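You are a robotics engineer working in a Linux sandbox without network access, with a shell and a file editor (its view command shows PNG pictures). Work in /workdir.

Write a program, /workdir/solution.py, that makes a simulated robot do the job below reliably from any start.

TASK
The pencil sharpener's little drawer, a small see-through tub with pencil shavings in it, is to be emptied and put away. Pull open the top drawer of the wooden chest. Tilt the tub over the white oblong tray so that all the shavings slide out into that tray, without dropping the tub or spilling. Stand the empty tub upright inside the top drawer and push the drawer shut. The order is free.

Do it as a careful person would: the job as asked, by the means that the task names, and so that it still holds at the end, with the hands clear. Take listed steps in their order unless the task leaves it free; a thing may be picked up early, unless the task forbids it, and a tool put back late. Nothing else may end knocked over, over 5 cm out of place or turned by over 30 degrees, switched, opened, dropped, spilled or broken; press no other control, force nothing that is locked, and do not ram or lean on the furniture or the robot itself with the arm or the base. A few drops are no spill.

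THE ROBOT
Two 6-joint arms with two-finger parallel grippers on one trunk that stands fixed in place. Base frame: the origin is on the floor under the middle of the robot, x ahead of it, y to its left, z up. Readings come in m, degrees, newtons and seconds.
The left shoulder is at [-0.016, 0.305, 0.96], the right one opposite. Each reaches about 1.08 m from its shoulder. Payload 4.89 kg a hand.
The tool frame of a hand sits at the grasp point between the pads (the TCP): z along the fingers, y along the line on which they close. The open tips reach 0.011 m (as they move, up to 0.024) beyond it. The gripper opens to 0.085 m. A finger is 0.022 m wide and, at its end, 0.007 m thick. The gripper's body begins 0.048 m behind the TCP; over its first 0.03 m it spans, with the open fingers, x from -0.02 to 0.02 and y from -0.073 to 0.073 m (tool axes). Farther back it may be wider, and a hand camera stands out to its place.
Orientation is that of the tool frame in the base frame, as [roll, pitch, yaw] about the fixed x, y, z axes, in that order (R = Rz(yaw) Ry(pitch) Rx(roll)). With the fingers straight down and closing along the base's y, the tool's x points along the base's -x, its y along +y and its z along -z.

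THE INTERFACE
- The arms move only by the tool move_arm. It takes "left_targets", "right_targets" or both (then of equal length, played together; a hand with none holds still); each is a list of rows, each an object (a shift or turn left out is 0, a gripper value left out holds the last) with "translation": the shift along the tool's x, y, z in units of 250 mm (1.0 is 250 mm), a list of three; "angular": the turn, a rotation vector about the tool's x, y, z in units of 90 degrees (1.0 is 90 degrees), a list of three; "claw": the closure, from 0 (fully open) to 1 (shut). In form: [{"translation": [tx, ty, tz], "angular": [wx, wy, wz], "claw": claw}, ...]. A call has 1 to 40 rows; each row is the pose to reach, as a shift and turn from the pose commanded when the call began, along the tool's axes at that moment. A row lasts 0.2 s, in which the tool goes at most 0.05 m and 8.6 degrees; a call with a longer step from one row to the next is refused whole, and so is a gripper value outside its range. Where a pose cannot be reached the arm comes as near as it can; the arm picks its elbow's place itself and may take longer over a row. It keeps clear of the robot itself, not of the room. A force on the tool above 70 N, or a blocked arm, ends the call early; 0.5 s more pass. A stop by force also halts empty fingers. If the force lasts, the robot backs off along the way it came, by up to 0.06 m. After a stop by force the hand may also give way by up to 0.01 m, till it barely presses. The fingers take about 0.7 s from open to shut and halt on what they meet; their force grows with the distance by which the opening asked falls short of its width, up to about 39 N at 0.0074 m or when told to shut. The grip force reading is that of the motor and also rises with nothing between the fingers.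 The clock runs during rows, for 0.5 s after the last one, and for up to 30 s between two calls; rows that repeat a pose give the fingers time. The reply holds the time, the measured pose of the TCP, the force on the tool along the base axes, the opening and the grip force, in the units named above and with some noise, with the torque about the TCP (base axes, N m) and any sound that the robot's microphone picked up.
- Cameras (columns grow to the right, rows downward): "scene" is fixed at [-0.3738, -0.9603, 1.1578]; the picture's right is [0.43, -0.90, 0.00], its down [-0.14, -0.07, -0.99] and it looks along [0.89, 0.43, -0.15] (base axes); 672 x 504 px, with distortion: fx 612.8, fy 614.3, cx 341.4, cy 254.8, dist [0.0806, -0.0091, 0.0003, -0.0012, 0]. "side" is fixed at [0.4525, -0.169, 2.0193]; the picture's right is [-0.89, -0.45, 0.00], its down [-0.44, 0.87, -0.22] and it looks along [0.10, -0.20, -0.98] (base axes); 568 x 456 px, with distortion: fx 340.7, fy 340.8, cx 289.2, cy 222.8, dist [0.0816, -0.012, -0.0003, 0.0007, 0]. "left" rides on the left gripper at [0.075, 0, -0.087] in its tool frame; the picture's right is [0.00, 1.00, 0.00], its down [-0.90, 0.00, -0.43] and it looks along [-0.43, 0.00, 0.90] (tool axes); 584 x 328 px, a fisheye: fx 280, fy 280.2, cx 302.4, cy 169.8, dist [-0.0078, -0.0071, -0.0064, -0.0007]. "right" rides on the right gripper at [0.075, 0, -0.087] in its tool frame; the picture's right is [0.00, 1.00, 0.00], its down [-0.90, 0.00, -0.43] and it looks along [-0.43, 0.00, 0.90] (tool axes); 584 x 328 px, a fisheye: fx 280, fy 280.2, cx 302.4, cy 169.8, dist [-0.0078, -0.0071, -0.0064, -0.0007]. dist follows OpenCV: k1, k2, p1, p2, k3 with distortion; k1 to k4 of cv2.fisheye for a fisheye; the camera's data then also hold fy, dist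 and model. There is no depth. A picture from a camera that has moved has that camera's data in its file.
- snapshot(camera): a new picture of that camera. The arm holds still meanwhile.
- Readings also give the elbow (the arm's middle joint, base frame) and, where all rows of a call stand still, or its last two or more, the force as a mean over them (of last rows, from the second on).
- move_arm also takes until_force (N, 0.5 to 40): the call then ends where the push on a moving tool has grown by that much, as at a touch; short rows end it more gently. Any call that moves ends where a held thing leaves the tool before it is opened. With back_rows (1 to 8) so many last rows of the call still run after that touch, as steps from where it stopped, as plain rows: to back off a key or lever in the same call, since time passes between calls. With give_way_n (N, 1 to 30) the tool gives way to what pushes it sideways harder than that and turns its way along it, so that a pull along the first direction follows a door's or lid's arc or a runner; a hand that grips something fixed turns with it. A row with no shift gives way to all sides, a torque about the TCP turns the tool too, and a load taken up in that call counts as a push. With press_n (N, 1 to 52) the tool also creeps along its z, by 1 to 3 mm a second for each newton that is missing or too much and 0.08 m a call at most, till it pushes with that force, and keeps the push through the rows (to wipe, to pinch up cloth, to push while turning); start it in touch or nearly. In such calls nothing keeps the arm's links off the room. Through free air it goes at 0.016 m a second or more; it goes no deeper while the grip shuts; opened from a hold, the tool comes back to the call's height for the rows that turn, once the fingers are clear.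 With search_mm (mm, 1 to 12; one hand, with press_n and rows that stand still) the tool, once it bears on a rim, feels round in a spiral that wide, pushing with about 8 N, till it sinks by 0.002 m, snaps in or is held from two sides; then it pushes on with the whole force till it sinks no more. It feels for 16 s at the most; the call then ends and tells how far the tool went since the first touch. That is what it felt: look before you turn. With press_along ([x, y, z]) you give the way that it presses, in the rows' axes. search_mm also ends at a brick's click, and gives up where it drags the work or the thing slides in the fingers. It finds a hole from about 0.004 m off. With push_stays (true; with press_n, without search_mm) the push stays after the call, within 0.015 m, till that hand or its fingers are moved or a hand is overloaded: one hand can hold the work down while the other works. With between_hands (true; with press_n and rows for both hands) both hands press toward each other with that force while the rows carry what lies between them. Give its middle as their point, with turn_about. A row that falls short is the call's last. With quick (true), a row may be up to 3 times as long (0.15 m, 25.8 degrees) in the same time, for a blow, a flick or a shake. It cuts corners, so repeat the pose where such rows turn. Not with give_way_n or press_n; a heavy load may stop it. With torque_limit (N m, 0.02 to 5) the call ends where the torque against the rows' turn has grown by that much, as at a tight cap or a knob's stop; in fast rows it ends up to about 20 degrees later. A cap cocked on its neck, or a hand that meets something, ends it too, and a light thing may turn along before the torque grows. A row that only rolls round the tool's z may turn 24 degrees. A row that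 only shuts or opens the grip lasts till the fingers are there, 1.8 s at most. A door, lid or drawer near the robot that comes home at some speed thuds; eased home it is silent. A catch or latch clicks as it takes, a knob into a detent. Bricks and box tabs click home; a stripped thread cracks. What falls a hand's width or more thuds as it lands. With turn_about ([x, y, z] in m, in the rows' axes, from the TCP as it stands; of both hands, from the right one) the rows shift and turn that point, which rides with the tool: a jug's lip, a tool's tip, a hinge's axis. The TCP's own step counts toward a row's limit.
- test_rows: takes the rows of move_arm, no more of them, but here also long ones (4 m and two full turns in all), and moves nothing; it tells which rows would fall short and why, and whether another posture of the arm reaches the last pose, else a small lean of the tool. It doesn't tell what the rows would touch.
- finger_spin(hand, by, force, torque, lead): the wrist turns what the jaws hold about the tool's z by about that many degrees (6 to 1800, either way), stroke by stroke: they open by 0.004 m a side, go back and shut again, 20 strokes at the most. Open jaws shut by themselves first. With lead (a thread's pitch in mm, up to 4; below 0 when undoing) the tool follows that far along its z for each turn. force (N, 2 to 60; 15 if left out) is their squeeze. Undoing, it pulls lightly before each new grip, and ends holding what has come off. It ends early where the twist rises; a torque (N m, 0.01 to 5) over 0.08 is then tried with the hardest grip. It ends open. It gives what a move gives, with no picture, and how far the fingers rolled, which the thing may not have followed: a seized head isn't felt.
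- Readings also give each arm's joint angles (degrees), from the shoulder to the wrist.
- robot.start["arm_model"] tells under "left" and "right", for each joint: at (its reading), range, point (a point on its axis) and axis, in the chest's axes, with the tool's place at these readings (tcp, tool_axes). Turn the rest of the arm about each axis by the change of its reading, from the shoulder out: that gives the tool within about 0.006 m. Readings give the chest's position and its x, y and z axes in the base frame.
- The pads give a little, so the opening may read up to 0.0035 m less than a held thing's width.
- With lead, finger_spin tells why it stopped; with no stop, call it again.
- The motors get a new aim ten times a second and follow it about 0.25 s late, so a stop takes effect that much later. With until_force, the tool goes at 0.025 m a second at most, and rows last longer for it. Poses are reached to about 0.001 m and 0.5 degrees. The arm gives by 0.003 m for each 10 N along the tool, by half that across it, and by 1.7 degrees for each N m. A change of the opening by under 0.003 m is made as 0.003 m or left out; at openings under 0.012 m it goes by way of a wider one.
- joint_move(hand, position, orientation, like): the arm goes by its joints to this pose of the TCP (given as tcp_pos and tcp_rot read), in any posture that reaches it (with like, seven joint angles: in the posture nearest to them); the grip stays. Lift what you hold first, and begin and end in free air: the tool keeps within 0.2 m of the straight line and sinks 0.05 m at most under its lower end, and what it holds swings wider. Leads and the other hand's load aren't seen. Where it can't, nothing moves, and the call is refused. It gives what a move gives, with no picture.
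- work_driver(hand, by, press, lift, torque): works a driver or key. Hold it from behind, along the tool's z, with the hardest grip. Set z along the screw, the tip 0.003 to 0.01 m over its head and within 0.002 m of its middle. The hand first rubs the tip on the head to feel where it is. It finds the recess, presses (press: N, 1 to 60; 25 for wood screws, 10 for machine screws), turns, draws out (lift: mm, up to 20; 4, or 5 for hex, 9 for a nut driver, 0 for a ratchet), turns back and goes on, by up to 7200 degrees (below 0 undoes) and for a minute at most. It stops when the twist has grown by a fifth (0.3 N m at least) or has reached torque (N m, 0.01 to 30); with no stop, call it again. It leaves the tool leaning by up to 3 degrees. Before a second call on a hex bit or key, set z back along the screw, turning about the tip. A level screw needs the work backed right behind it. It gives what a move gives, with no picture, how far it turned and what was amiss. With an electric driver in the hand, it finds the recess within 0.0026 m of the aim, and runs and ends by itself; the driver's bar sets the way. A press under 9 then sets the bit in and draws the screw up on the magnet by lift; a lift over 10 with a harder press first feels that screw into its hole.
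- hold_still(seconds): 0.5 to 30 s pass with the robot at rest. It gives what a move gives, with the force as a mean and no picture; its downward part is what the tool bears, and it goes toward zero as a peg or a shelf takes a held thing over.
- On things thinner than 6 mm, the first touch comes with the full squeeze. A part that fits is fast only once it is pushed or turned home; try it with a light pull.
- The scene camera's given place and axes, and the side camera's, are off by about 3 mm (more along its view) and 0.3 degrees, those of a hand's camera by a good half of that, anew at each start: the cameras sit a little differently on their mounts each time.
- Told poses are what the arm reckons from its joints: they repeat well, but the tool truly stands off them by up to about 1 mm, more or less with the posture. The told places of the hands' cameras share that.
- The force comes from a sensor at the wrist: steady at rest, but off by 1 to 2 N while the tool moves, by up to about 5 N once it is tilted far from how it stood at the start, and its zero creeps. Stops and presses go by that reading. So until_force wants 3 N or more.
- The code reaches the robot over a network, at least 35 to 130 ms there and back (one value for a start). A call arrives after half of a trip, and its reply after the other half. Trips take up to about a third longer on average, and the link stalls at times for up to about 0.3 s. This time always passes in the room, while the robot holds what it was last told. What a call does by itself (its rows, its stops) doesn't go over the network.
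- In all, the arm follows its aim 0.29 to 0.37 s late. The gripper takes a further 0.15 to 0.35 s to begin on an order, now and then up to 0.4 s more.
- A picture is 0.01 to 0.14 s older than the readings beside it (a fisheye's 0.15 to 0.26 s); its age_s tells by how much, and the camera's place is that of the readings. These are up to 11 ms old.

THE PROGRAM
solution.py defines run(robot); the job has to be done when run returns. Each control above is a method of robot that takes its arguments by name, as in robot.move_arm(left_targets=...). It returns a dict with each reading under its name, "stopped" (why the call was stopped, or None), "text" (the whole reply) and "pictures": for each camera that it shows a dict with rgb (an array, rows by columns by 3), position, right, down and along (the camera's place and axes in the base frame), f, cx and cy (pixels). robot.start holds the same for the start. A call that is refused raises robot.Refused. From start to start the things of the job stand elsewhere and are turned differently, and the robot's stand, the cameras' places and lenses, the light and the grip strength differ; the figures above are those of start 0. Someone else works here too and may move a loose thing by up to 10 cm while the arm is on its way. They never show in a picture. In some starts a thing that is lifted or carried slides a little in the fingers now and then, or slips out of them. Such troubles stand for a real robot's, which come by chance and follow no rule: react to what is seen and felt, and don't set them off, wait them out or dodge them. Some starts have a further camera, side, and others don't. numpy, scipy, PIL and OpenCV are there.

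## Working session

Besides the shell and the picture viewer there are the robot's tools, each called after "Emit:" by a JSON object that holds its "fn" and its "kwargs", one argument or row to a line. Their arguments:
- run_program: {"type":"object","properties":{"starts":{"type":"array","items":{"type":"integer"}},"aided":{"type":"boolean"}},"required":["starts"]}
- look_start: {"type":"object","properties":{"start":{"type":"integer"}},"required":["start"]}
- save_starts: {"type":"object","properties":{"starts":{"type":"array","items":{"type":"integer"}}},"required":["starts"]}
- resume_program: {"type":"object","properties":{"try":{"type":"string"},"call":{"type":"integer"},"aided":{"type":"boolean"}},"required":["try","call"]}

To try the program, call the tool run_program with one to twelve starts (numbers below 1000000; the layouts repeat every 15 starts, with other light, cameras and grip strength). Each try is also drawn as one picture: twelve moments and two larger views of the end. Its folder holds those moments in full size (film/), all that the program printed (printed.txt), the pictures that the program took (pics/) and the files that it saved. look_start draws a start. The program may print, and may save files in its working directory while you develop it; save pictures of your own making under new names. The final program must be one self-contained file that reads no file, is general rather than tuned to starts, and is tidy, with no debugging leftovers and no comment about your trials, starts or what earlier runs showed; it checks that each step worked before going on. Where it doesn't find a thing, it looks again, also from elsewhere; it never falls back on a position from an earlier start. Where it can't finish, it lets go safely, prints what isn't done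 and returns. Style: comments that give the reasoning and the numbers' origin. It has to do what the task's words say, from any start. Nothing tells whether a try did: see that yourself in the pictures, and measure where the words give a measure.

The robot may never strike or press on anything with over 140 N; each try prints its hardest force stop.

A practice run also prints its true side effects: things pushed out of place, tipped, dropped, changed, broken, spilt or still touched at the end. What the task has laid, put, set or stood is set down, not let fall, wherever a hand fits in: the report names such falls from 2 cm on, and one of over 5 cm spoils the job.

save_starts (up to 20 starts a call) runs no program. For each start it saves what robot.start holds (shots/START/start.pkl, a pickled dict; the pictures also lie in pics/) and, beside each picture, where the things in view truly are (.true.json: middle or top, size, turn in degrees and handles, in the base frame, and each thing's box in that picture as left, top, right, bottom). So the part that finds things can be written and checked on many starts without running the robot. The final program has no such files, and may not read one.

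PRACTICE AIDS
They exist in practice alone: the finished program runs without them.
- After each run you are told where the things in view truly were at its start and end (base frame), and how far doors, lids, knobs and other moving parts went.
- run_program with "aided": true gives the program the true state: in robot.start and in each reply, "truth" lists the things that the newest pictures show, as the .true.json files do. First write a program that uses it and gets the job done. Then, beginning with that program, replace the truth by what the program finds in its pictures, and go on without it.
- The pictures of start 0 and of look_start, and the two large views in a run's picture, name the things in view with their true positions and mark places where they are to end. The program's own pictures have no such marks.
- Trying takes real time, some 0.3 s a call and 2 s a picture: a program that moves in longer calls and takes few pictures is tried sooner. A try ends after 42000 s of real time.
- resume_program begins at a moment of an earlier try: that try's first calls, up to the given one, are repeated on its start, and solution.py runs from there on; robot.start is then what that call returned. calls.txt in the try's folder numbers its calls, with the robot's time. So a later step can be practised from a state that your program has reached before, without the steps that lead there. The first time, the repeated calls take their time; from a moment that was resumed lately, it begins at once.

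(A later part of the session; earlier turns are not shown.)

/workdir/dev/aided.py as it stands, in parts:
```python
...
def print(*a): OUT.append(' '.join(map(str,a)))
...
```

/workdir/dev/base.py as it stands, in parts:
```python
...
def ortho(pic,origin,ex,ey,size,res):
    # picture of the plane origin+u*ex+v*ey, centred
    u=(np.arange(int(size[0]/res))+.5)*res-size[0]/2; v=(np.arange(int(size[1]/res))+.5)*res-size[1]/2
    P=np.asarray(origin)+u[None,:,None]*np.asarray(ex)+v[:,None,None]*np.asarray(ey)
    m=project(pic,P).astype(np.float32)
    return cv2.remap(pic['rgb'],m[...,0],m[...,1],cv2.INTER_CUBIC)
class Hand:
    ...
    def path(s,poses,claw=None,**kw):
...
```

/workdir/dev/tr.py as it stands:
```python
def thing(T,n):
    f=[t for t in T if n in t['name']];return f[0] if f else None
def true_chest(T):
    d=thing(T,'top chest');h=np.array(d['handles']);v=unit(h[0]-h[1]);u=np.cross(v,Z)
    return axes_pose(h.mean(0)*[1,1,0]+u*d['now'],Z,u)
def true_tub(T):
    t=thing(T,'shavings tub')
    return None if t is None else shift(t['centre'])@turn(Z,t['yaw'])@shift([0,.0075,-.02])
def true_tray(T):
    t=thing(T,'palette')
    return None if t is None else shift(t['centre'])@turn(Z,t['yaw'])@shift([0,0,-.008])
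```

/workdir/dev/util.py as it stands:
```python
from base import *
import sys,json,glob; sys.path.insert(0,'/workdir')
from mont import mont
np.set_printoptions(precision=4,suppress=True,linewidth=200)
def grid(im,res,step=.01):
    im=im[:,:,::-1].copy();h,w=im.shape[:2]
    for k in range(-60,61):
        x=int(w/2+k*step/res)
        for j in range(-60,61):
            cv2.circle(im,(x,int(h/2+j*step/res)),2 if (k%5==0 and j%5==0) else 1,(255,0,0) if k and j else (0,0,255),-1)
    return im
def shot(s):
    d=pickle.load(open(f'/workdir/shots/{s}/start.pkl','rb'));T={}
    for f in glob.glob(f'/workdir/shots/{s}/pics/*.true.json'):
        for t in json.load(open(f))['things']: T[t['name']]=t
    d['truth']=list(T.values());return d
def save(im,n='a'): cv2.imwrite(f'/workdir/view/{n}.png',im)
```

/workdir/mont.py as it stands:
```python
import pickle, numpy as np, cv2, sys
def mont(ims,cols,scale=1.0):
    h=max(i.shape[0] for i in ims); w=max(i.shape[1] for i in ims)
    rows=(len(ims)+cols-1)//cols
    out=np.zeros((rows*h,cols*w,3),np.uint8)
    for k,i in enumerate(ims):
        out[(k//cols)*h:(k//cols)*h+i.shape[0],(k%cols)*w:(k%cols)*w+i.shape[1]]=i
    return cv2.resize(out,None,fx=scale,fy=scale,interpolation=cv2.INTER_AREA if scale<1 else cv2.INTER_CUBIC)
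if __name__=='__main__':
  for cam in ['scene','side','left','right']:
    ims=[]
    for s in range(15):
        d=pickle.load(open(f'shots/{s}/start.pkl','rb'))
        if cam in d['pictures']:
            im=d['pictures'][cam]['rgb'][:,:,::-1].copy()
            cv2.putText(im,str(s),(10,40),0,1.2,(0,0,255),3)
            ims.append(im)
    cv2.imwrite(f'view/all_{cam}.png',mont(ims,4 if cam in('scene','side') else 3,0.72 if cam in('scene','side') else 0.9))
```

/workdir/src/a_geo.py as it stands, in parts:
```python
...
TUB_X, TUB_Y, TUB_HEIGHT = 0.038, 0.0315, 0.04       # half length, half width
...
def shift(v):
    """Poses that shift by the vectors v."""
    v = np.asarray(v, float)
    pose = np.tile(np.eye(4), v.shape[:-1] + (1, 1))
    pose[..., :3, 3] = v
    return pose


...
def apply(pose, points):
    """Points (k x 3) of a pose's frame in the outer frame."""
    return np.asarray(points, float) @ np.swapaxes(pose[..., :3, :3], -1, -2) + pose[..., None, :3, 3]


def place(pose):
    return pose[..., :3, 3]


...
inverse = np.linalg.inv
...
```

View /workdir/view/a.png

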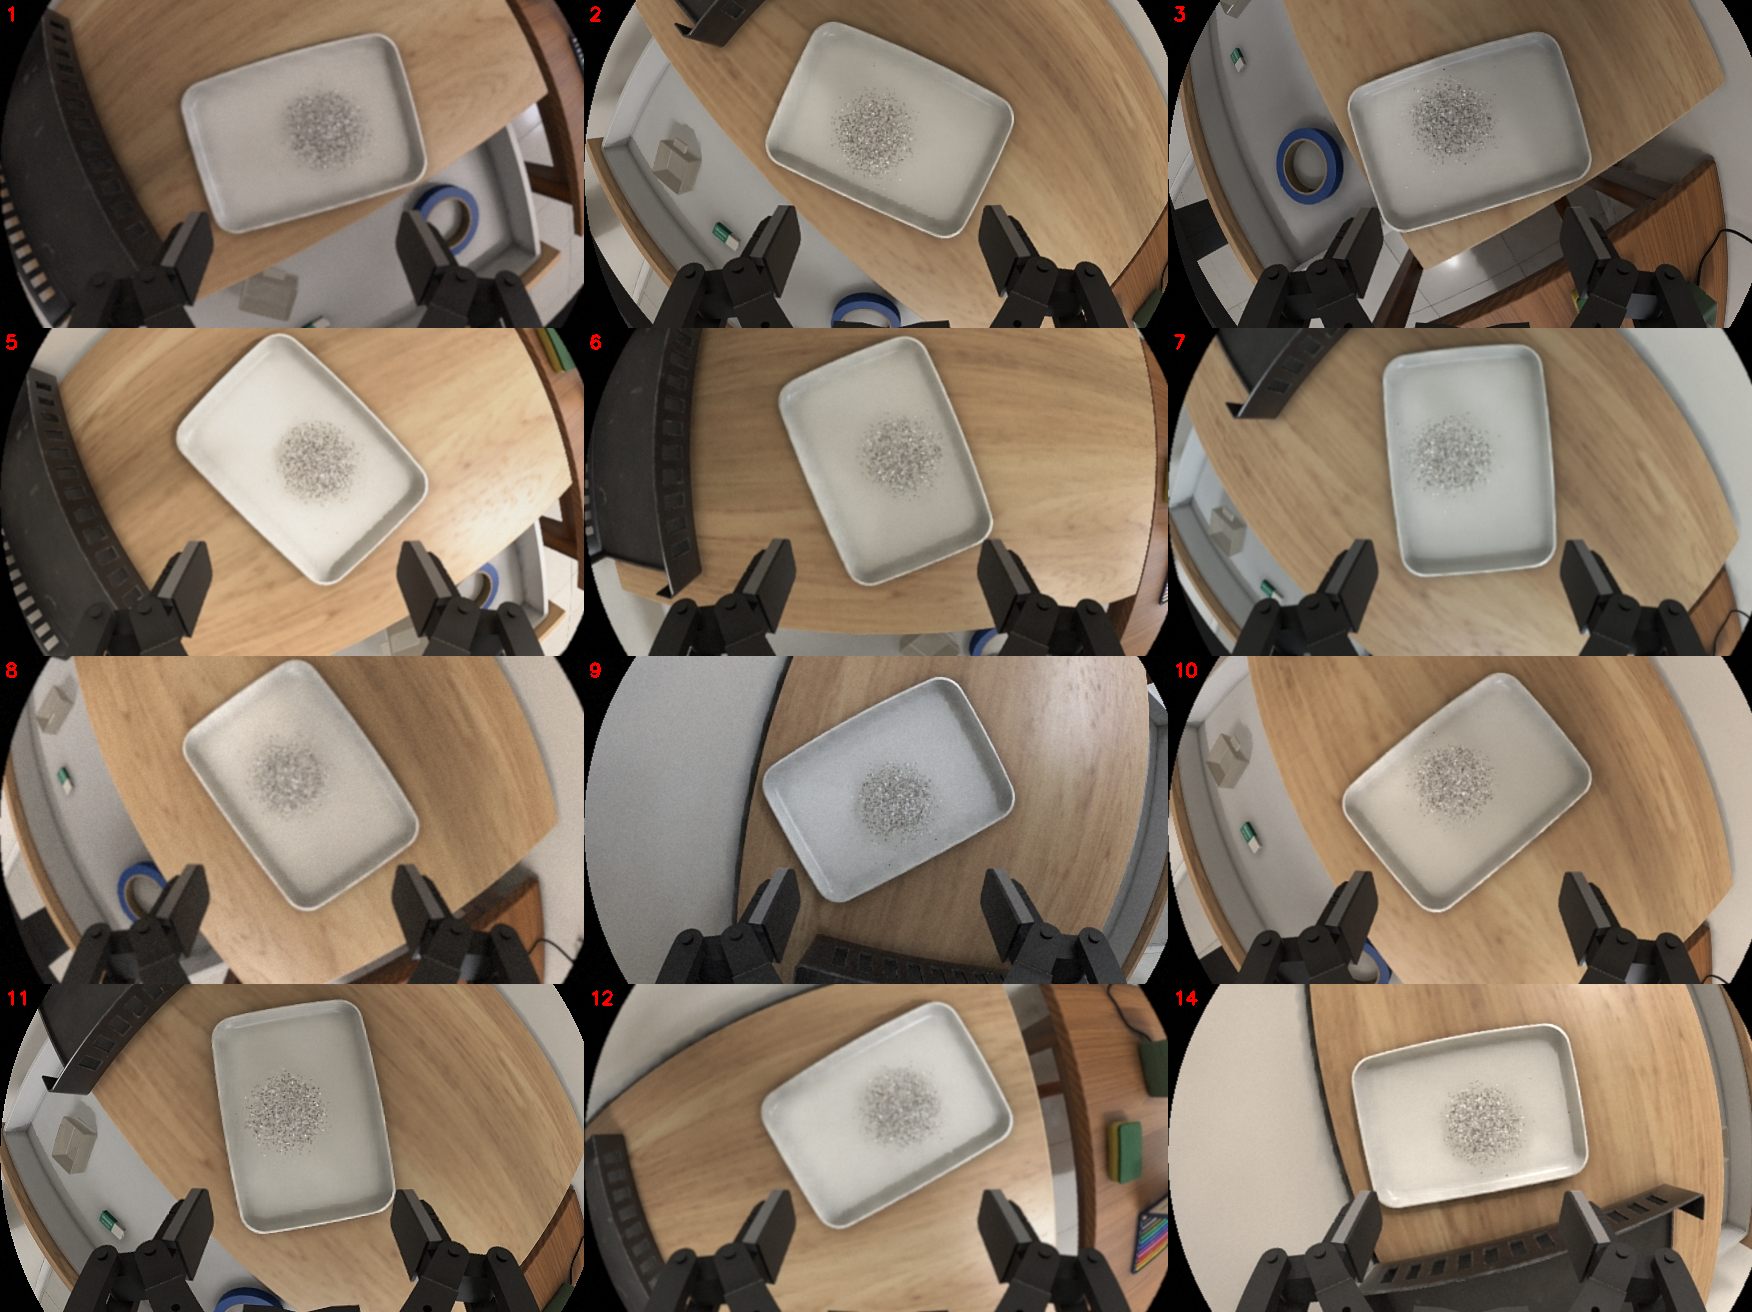

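View /workdir/runs/005_start12/film.png

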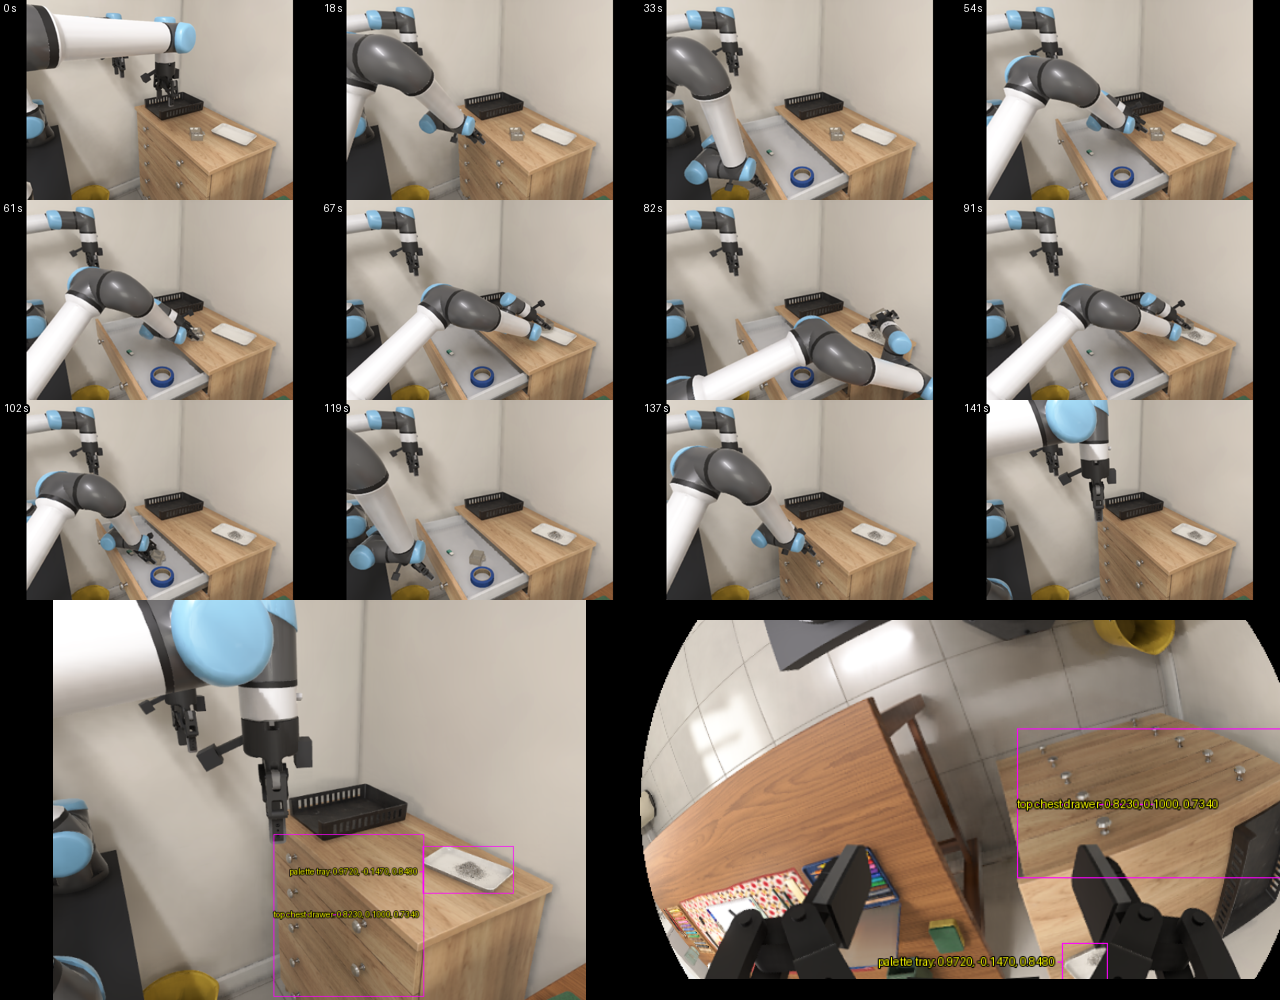

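```bash
cd /workdir && ls runs/005_start12/film runs/005_start12/pics | head -120 | tr '\n' ' '; cat > dev/t.py <<'E'
import sys;sys.path.insert(0,'/workdir/dev')
from util import *
import base
exec(open('/workdir/src/a_geo.py').read());exec(open('/workdir/dev/tr.py').read())
ims=[]
def tool(r,side):
    pose = shift(r[side + '_tcp_pos']);pose[:3, :3] = Rotation.from_euler('xyz', r[side + '_tcp_rot'], degrees=True).as_matrix();return pose
for s in [1,2,3,5,6,7,8,9,10,11,12,14]:
    L=pickle.load(open(f'/workdir/runs/005_start{s}/log.pkl','rb'))
    D={(t,c):(p,r) for t,c,p,r in L}
    side=[c for t,c in D if t=='h0'][0]
    p,r=D['h0',side];tub=true_tub(r['truth']);g=inverse(tub)@tool(r,side)
    tray=true_tray(D['hpile',side][1]['truth'])
    o=[]
    for t in ['h2','h60','h105','h120','h130']:
        T=inverse(tray)@tool(D[t,side][1],side)@inverse(g)
        C=apply(T,[(a*TUB_X,b*TUB_Y,.04) for a in(-1,1) for b in(-1,1)])
        dn=-T[2,:3]
        if t=='h105': az=np.degrees(np.arctan2(dn[1],dn[0]));fw=np.degrees(np.arctan2(T[1,2],T[0,2]))
        if t!='h2':o.append((C[np.argmin(C[:,2])]*1000).round())
    print(s,side,'down az',round(az),'facing in tray',round(fw),*o)
    p=D['hpile',side][0]
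    if s in(12,11):
        ims.append(base.ortho(p,place(tray),tray[:3,0],-tray[:3,1],(.4,.3),.0005)[:,:,::-1])
        ims.append(base.ortho(D['hb0',side][0],place(tray),tray[:3,0],-tray[:3,1],(.4,.3),.0005)[:,:,::-1])
save(mont(ims,2,1.0))
E
python3 dev/t.py
```

```text
runs/005_start12/film: 00_0s.png 01_18s.png 02_33s.png 03_54s.png 04_61s.png 05_67s.png 06_82s.png 07_91s.png 08_102s.png 09_119s.png 10_137s.png 11_141s.png  runs/005_start12/pics: 000_left.json 000_left.png 000_right.json 000_right.png 000_scene.json 000_scene.png 000_side.json 000_side.png 004_right.json 004_right.png 006_right.json 006_right.png 009_right.json 009_right.png 011_right.json 011_right.png 015_right.json 015_right.png 019_right.json 019_right.png 020_scene.json 020_scene.png 023_right.json 023_right.png 026_right.json 026_right.png 027_side.json 027_side.png 030_right.json 030_right.png 031_scene.json 031_scene.png 033_right.json 033_right.png 035_right.json 035_right.png 038_right.json 038_right.png 040_right.json 040_right.png 043_right.json 043_right.png 044_scene.json 044_scene.png 046_right.json 046_right.png 049_right.json 049_right.png 051_right.json 051_right.png 055_right.json 055_right.png 056_scene.json 056_scene.png 058_right.json 058_right.png 061_right.json 061_right.png 064_right.json 064_right.png 065_side.json 065_side.png 067_right.json 067_right.png 070_right.json 070_right.png 071_scene.json 071_scene.png 074_right.json 074_right.png 077_right.json 077_right.png 078_side.json 078_side.png 080_right.json 080_right.png 083_right.json 083_right.png 092_right.json 092_right.png 094_scene.json 094_scene.png 1 right down az -150 facing in tray -176 [-1. -1. 53.] [-0. -2. 42.] [-1. -1. 58.] [-1. -1. 79.]
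2 right down az 60 facing in tray 30 [ 1. -2. 53.] [ 1. -2. 40.] [ 1. -2. 58.] [ 0. -2. 80.]
3 right down az -41 facing in tray 141 [ 0.  5. 55.] [-1.  4. 37.] [-0.  5. 63.] [-0.  4. 83.]
5 left down az 45 facing in tray -149 [ 0. -2. 53.] [ 1. -1. 35.] [ 0. -1. 73.] [  1.  -1. 112.]
6 right down az 45 facing in tray 84 [-1.  0. 53.] [ 0.  0. 36.] [-1. -1. 68.] [ -0.  -0. 112.]
7 right down az 44 facing in tray 80 [ 0.  0. 54.] [ 0. -0. 37.] [ 1.  1. 69.] [ -0.   0. 111.]
8 right down az -45 facing in tray -155 [-1.  0. 53.] [ 0.  0. 36.] [ 0. -0. 71.] [ -0.  -0. 112.]
9 right down az 135 facing in tray 91 [ 1. -0. 52.] [ 1. -1. 36.] [ 1. -1. 73.] [  1.   0. 113.]
10 right down az 44 facing in tray -55 [-1. -1. 52.] [-1. -1. 37.] [-1. -0. 70.] [ -1.   0. 111.]
11 right down az -46 facing in tray 83 [-1.  1. 53.] [ 1.  1. 37.] [-1.  0. 50.] [-1. -1. 73.]
12 right down az -134 facing in tray 172 [-0.  1. 53.] [ 0.  0. 37.] [-1.  1. 52.] [-1. -0. 73.]
14 right down az -45 facing in tray -45 [-0.  1. 52.] [-0.  1. 37.] [-1.  1. 74.] [ -0.   0. 113.]
```

View /workdir/view/a.png

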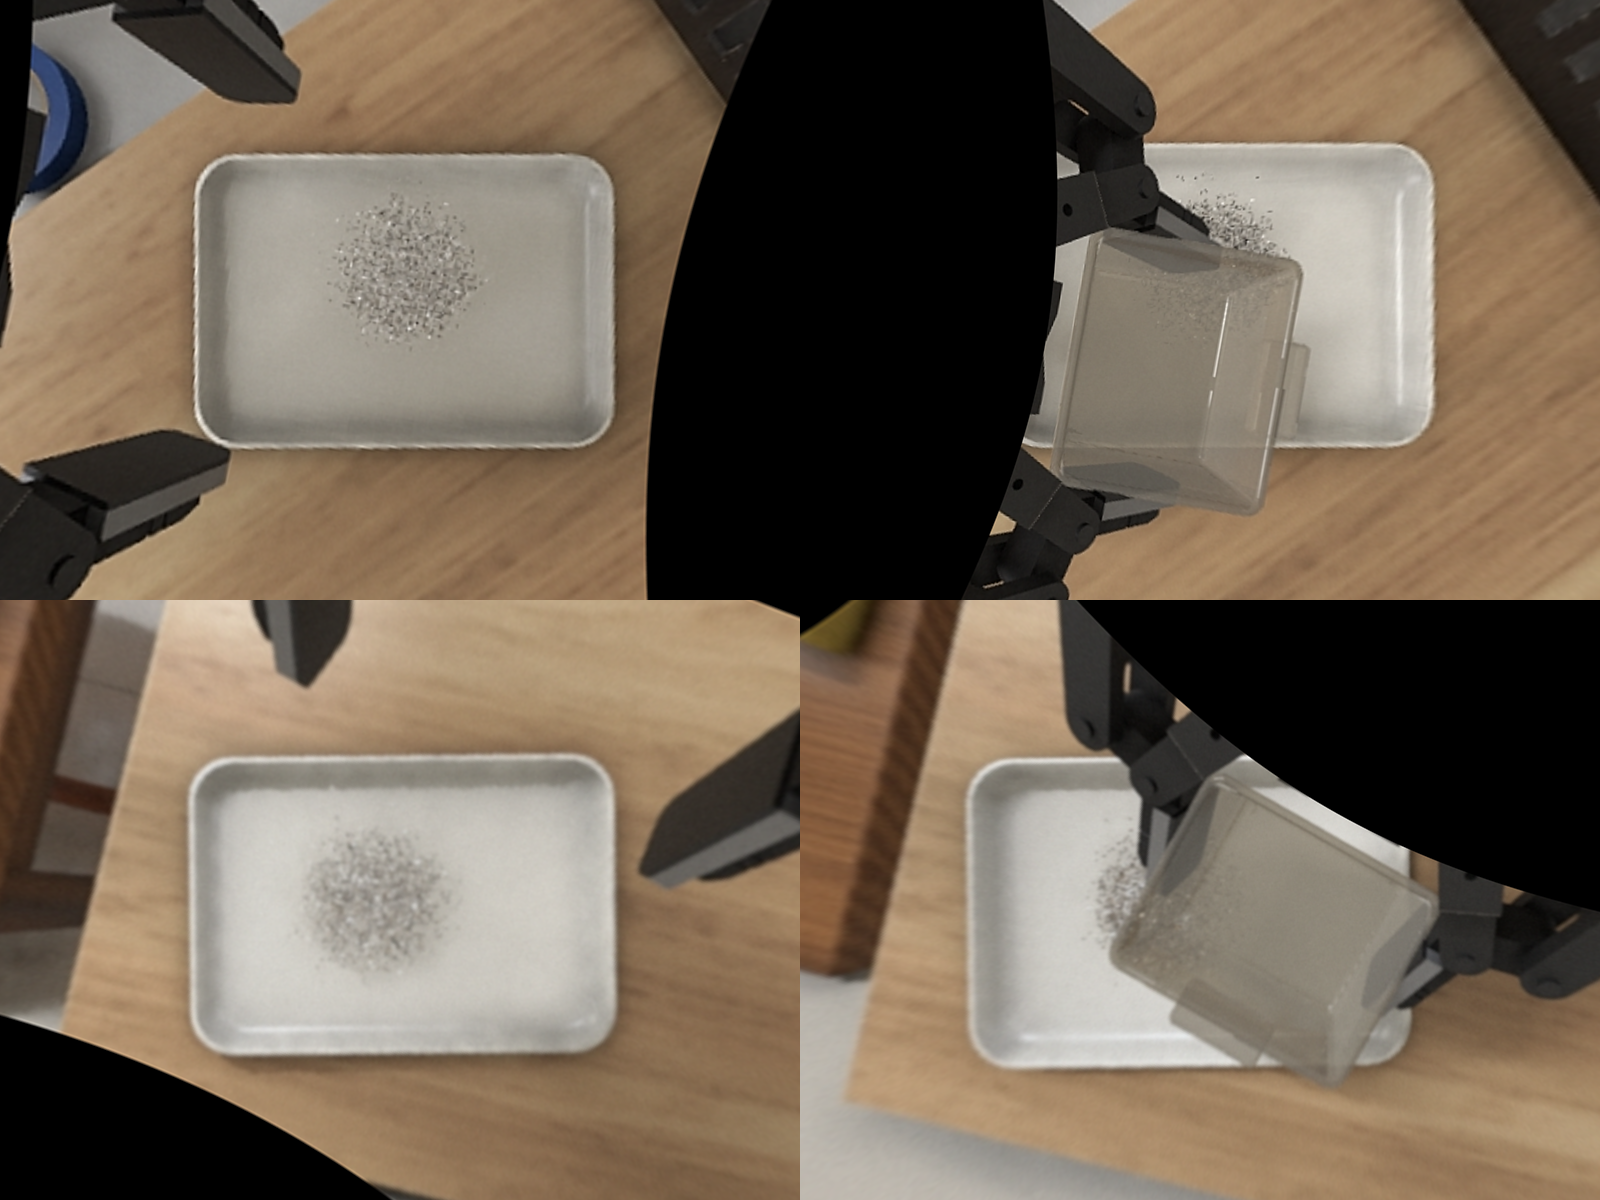

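```bash
cd /workdir && cat > solution.py <<'E'
def run(robot):
    robot.hold_still(seconds=1)
    robot.snapshot(camera='right')
E
```

```text
(no output)
```

Emit:
{"fn": "resume_program", "kwargs": {
  "try": "005_start12",
  "call": 40,
  "aided": true
}}

```text
start 12: the program ran to its end; ended at 78 s after 2 calls; force stops 0; side effects: shavings tub tipped; shavings tub is still touched; picture: runs/006_start12/film.png
truly, at the start (base frame, m): top chest drawer middle [0.823, 0.1, 0.734], slid to 0.0 (shut 0.0, open 0.343); shavings tub middle [0.79, -0.069, 0.86], turned 61.0 degrees; palette tray middle [0.972, -0.147, 0.848], turned 104.0 degrees
truly, at the end (base frame, m): top chest drawer middle [0.526, 0.1, 0.734], slid to 0.2972 (shut 0.0, open 0.343); shavings tub middle [0.982, -0.137, 0.924], turned -8.0 degrees; palette tray middle [0.972, -0.147, 0.848], turned 104.0 degrees; top chest drawer inside top [0.584, 0.1, 0.717], turned -90.0 degrees; sponge middle [0.83, -0.51, 0.766]; second chest drawer middle [0.822, 0.1, 0.596], slid to 0.0 (shut 0.0, open 0.343)
truly, parts that move: top chest drawer slides from 0 (shut) to 343 (open) mm: 0 at the start, 0 to 297.2 on the way, 297.2 at the end; second chest drawer slides from 0 (shut) to 343 (open) mm: 0 at the start, 0 to 0 on the way, 0 at the end; third chest drawer slides from 0 (shut) to 343 (open) mm: -0 at the start, -0 to -0 on the way, -0 at the end
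```

Emit:
{"fn": "resume_program", "kwargs": {
  "try": "005_start12",
  "call": 46,
  "aided": true
}}

```text
start 12: the program ran to its end; ended at 86 s after 2 calls; force stops 0; side effects: shavings tub tipped; shavings tub is still touched; something was spilt; picture: runs/007_start12/film.png
truly, at the start (base frame, m): top chest drawer middle [0.823, 0.1, 0.734], slid to 0.0 (shut 0.0, open 0.343); shavings tub middle [0.79, -0.069, 0.86], turned 61.0 degrees; palette tray middle [0.972, -0.147, 0.848], turned 104.0 degrees
truly, at the end (base frame, m): top chest drawer middle [0.526, 0.1, 0.734], slid to 0.2972 (shut 0.0, open 0.343); shavings tub middle [0.983, -0.159, 0.959], turned -32.0 degrees; palette tray middle [0.972, -0.147, 0.848], turned 104.0 degrees; top chest drawer inside top [0.584, 0.1, 0.717], turned -90.0 degrees; sponge middle [0.83, -0.51, 0.766]
truly, parts that move: top chest drawer slides from 0 (shut) to 343 (open) mm: 0 at the start, 0 to 297.2 on the way, 297.2 at the end; second chest drawer slides from 0 (shut) to 343 (open) mm: 0 at the start, 0 to 0 on the way, 0 at the end
```

Emit:
{"fn": "resume_program", "kwargs": {
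  "try": "005_start12",
  "call": 50,
  "aided": true
}}

```text
start 12: the program ran to its end; ended at 93 s after 2 calls; force stops 0; side effects: shavings tub is still touched; something was spilt; picture: runs/008_start12/film.png
truly, at the start (base frame, m): top chest drawer middle [0.823, 0.1, 0.734], slid to 0.0 (shut 0.0, open 0.343); shavings tub middle [0.79, -0.069, 0.86], turned 61.0 degrees; palette tray middle [0.972, -0.147, 0.848], turned 104.0 degrees
truly, at the end (base frame, m): top chest drawer middle [0.526, 0.1, 0.734], slid to 0.2972 (shut 0.0, open 0.343); shavings tub middle [0.96, -0.104, 0.893], turned 74.0 degrees; palette tray middle [0.972, -0.147, 0.848], turned 104.0 degrees; top chest drawer inside top [0.584, 0.1, 0.717], turned -90.0 degrees; second chest drawer middle [0.822, 0.1, 0.596], slid to 0.0 (shut 0.0, open 0.343); paper tray middle [0.89, 0.319, 0.872], turned -90.0 degrees; masking tape middle [0.544, -0.12, 0.729], turned -90.0 degrees; sponge middle [0.83, -0.51, 0.766]
truly, parts that move: top chest drawer slides from 0 (shut) to 343 (open) mm: 0 at the start, 0 to 297.2 on the way, 297.2 at the end; second chest drawer slides from 0 (shut) to 343 (open) mm: 0 at the start, 0 to 0 on the way, 0 at the end
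```

Emit:
{"fn": "resume_program", "kwargs": {
  "try": "005_start12",
  "call": 42,
  "aided": true
}}

```text
start 12: the program ran to its end; ended at 81 s after 2 calls; force stops 0; side effects: shavings tub tipped; shavings tub is still touched; something was spilt; picture: runs/009_start12/film.png
truly, at the start (base frame, m): top chest drawer middle [0.823, 0.1, 0.734], slid to 0.0 (shut 0.0, open 0.343); shavings tub middle [0.79, -0.069, 0.86], turned 61.0 degrees; palette tray middle [0.972, -0.147, 0.848], turned 104.0 degrees
truly, at the end (base frame, m): top chest drawer middle [0.526, 0.1, 0.734], slid to 0.2972 (shut 0.0, open 0.343); shavings tub middle [0.983, -0.151, 0.939], turned -23.0 degrees; palette tray middle [0.972, -0.147, 0.848], turned 104.0 degrees; top chest drawer inside top [0.584, 0.1, 0.717], turned -90.0 degrees; sponge middle [0.83, -0.51, 0.766]
truly, parts that move: top chest drawer slides from 0 (shut) to 343 (open) mm: 0 at the start, 0 to 297.2 on the way, 297.2 at the end; second chest drawer slides from 0 (shut) to 343 (open) mm: 0 at the start, 0 to 0 on the way, 0 at the end
```

```bash
cd /workdir && cat > dev/t.py <<'E'
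import sys;sys.path.insert(0,'/workdir/dev')
from util import *
L=pickle.load(open(f'/workdir/runs/005_start12/log.pkl','rb'))
D={(t,c):(p,r) for t,c,p,r in L}
ims=[]
for k in [('h105','right'),('h120','right'),('h130','right'),('hb55','right')]:
    ims.append(cv2.resize(D[k][0]['rgb'][:,180:,::-1],None,fx=2.2,fy=2.2,interpolation=cv2.INTER_CUBIC))
save(mont(ims,2,1.0))
ims=[]
for k in [('in','side'),('hr1','side')]:
    ims.append(cv2.resize(D[k][0]['rgb'][:,:,::-1],None,fx=1.5,fy=1.5,interpolation=cv2.INTER_CUBIC))
for k in [('pre','scene'),('end','scene')]:
    ims.append(cv2.resize(D[k][0]['rgb'][200:,250:,::-1],None,fx=2,fy=2,interpolation=cv2.INTER_CUBIC))
save(mont(ims,2,1.0),'b')
E
python3 dev/t.py
```

```text
(no output)
```

View /workdir/view/a.png

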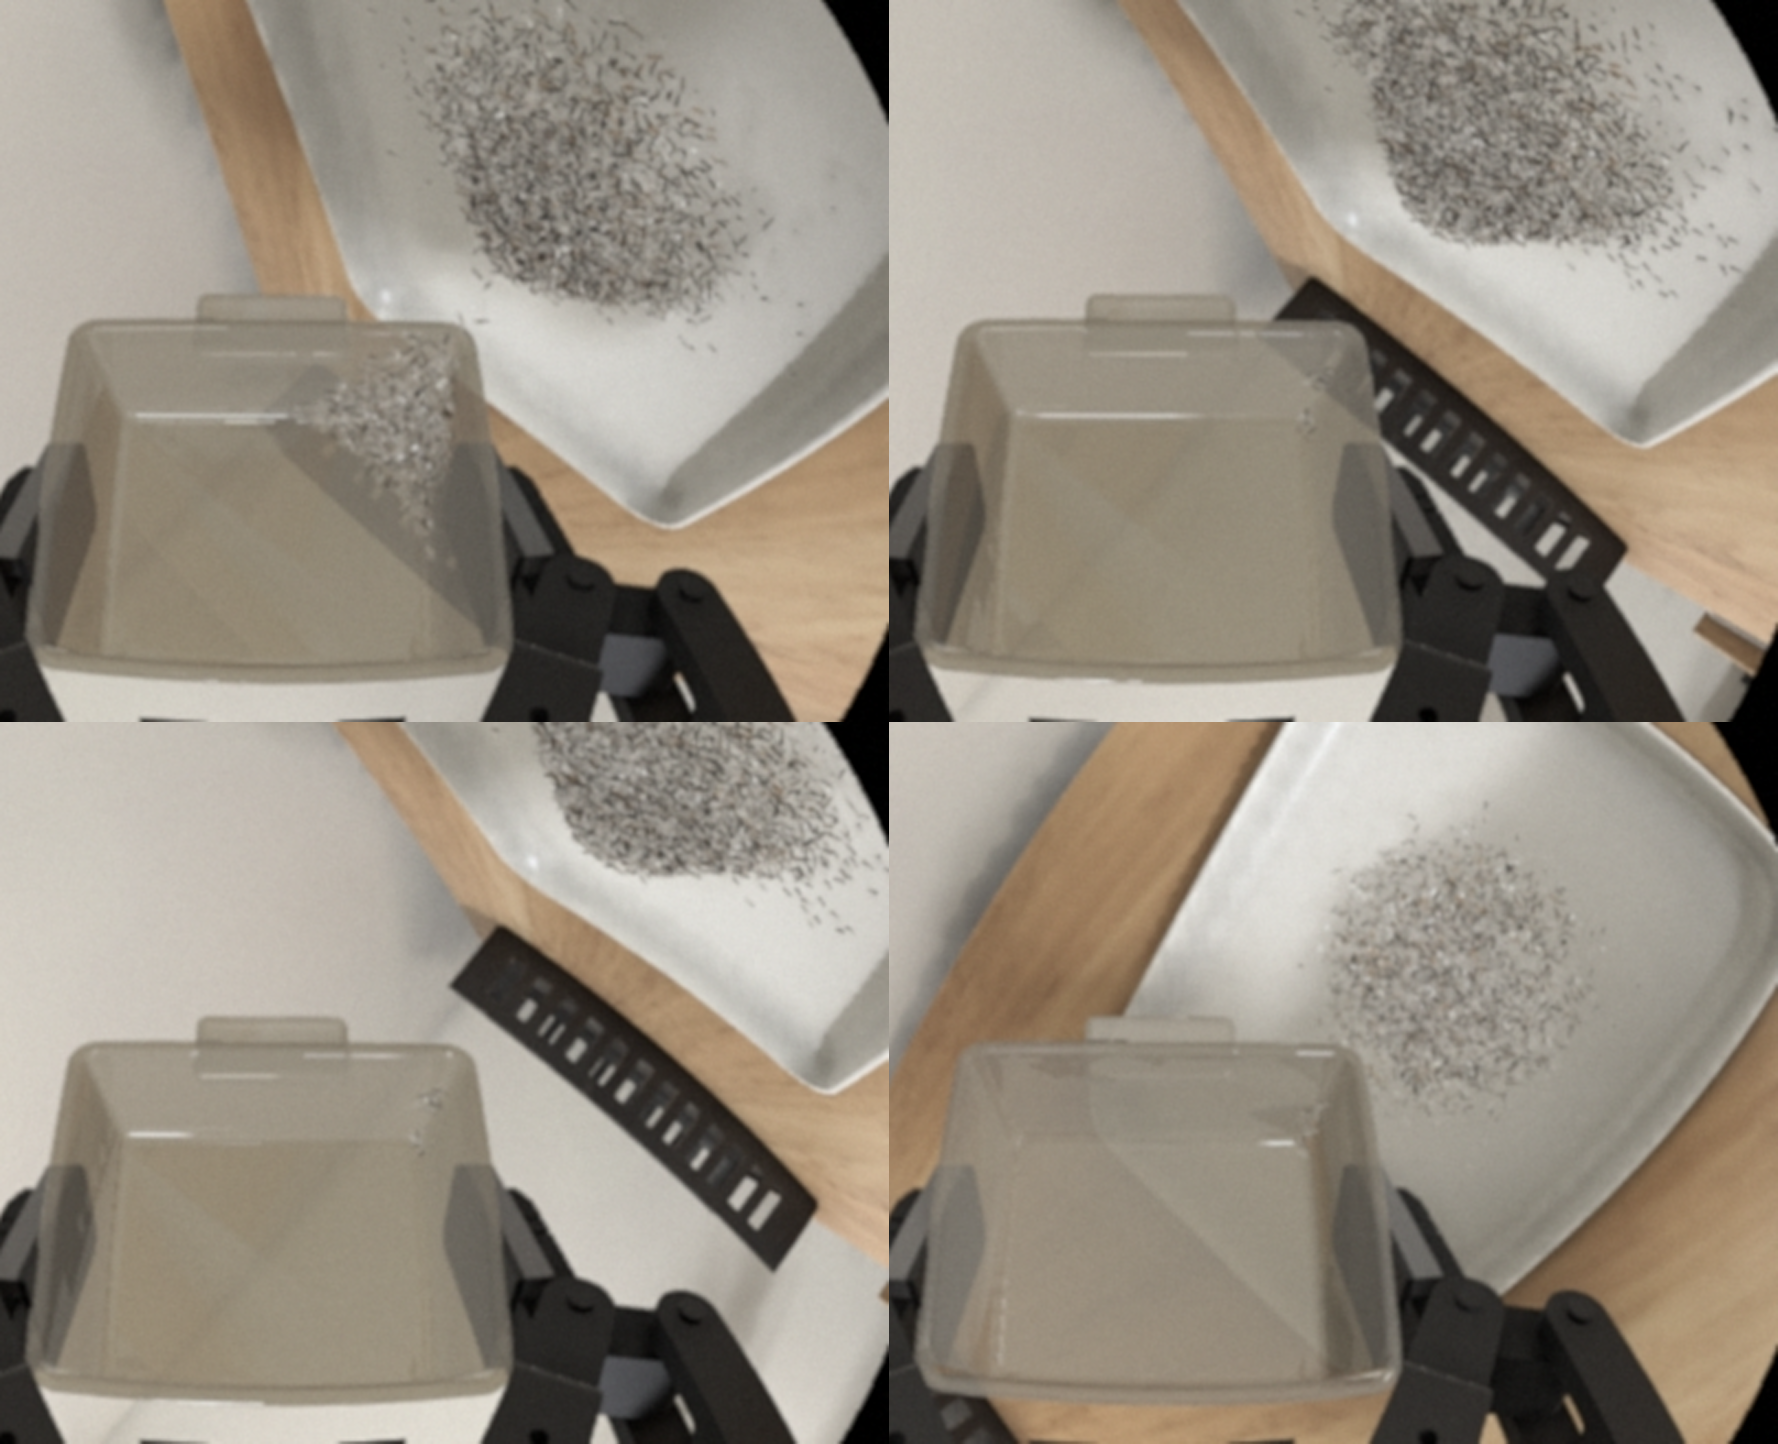

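View /workdir/view/b.png

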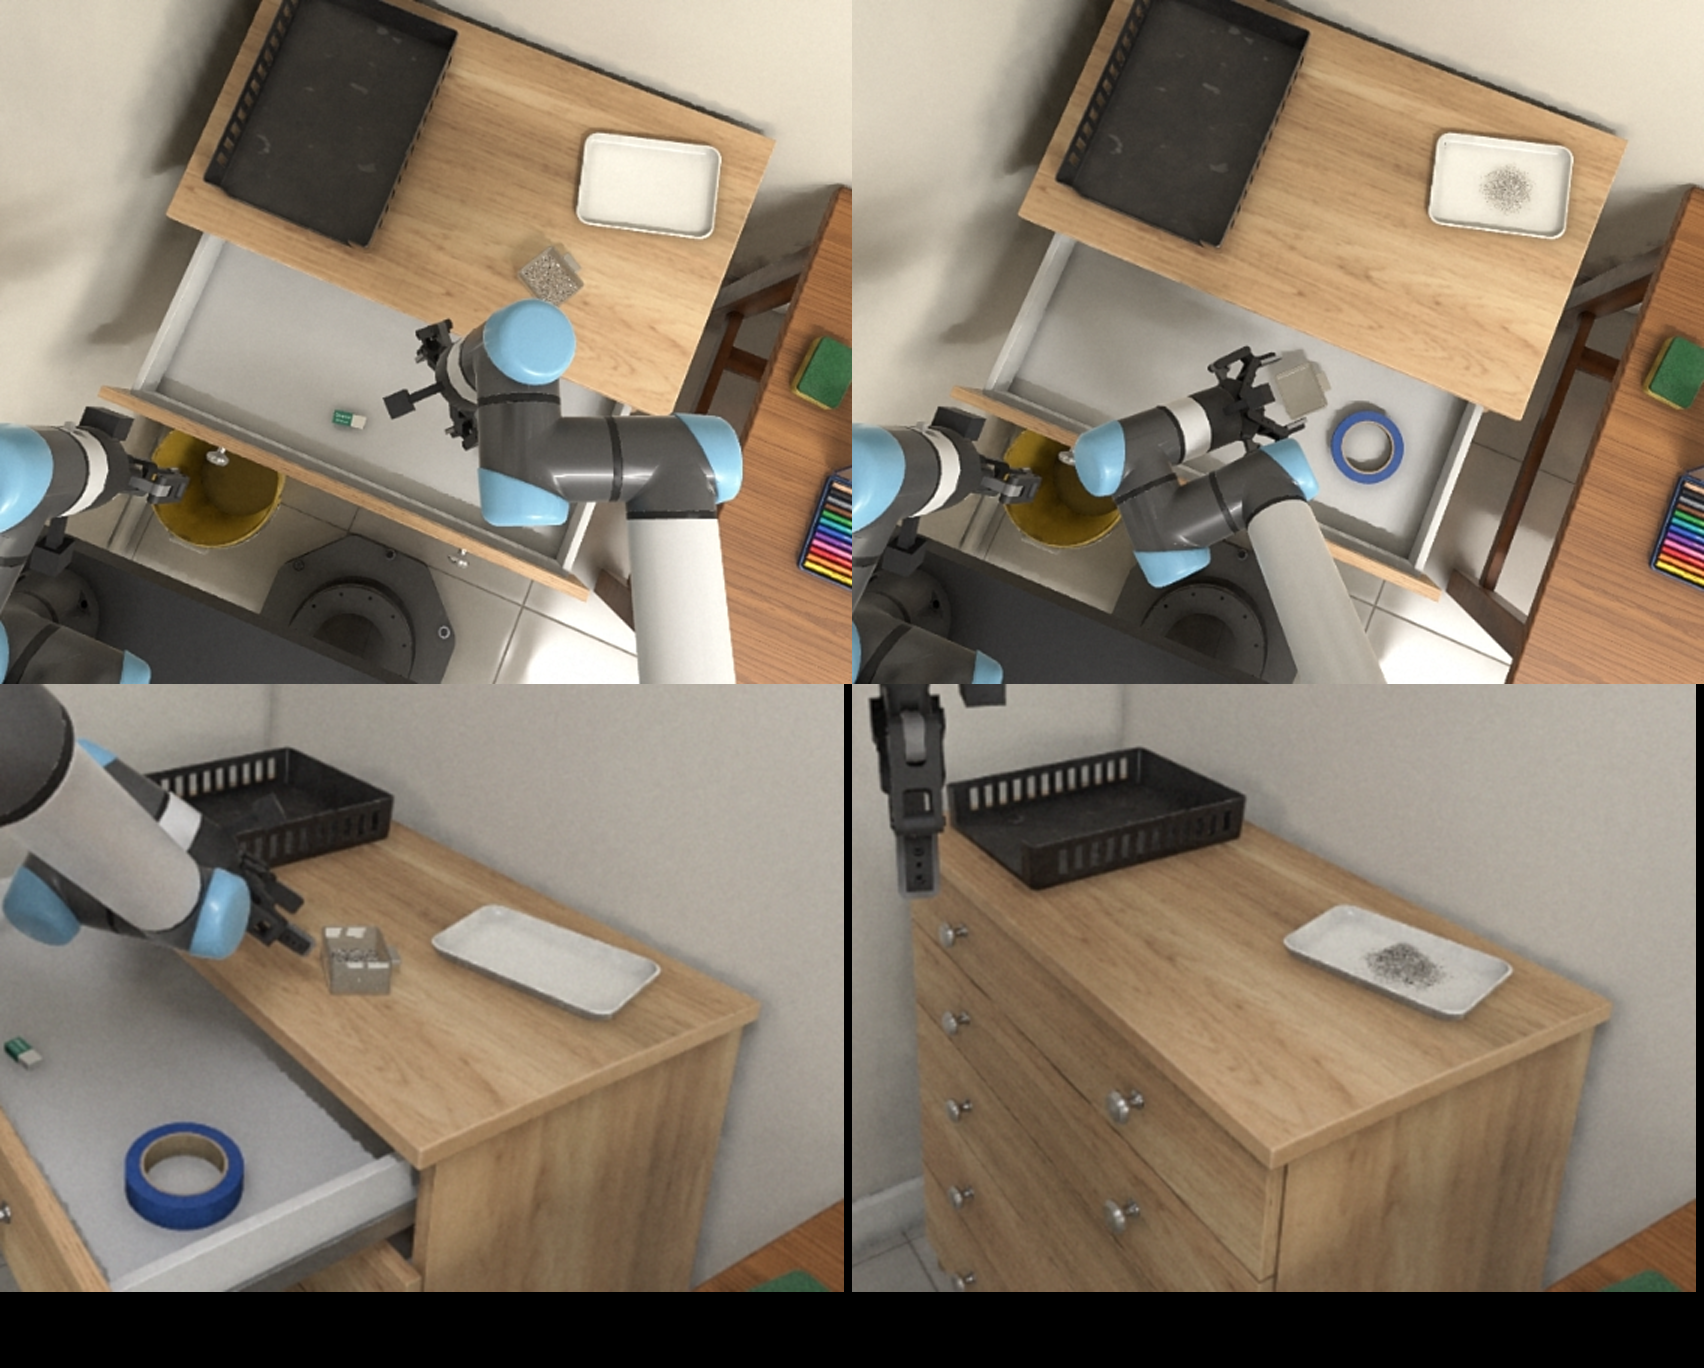

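```bash
cd /workdir && cat > dev/t.py <<'E'
import sys;sys.path.insert(0,'/workdir/dev')
from util import *
for tag,n in(('h130','a'),('hd1','b')):
  ims=[]
  for s in [1,2,3,5,6,7,8,9,10,11,12,14]:
    L=pickle.load(open(f'/workdir/runs/005_start{s}/log.pkl','rb'))
    for t,c,p,r in L:
        if t==tag and c in('left','right'):
            im=cv2.resize(p['rgb'][110:328,170:440,::-1],None,fx=1.75,fy=1.75,interpolation=cv2.INTER_CUBIC);cv2.putText(im,str(s),(5,20),0,.6,(0,0,255),2);ims.append(im)
  save(mont(ims,4,1.0),n)
E
python3 dev/t.py
```

```text
(no output)
```

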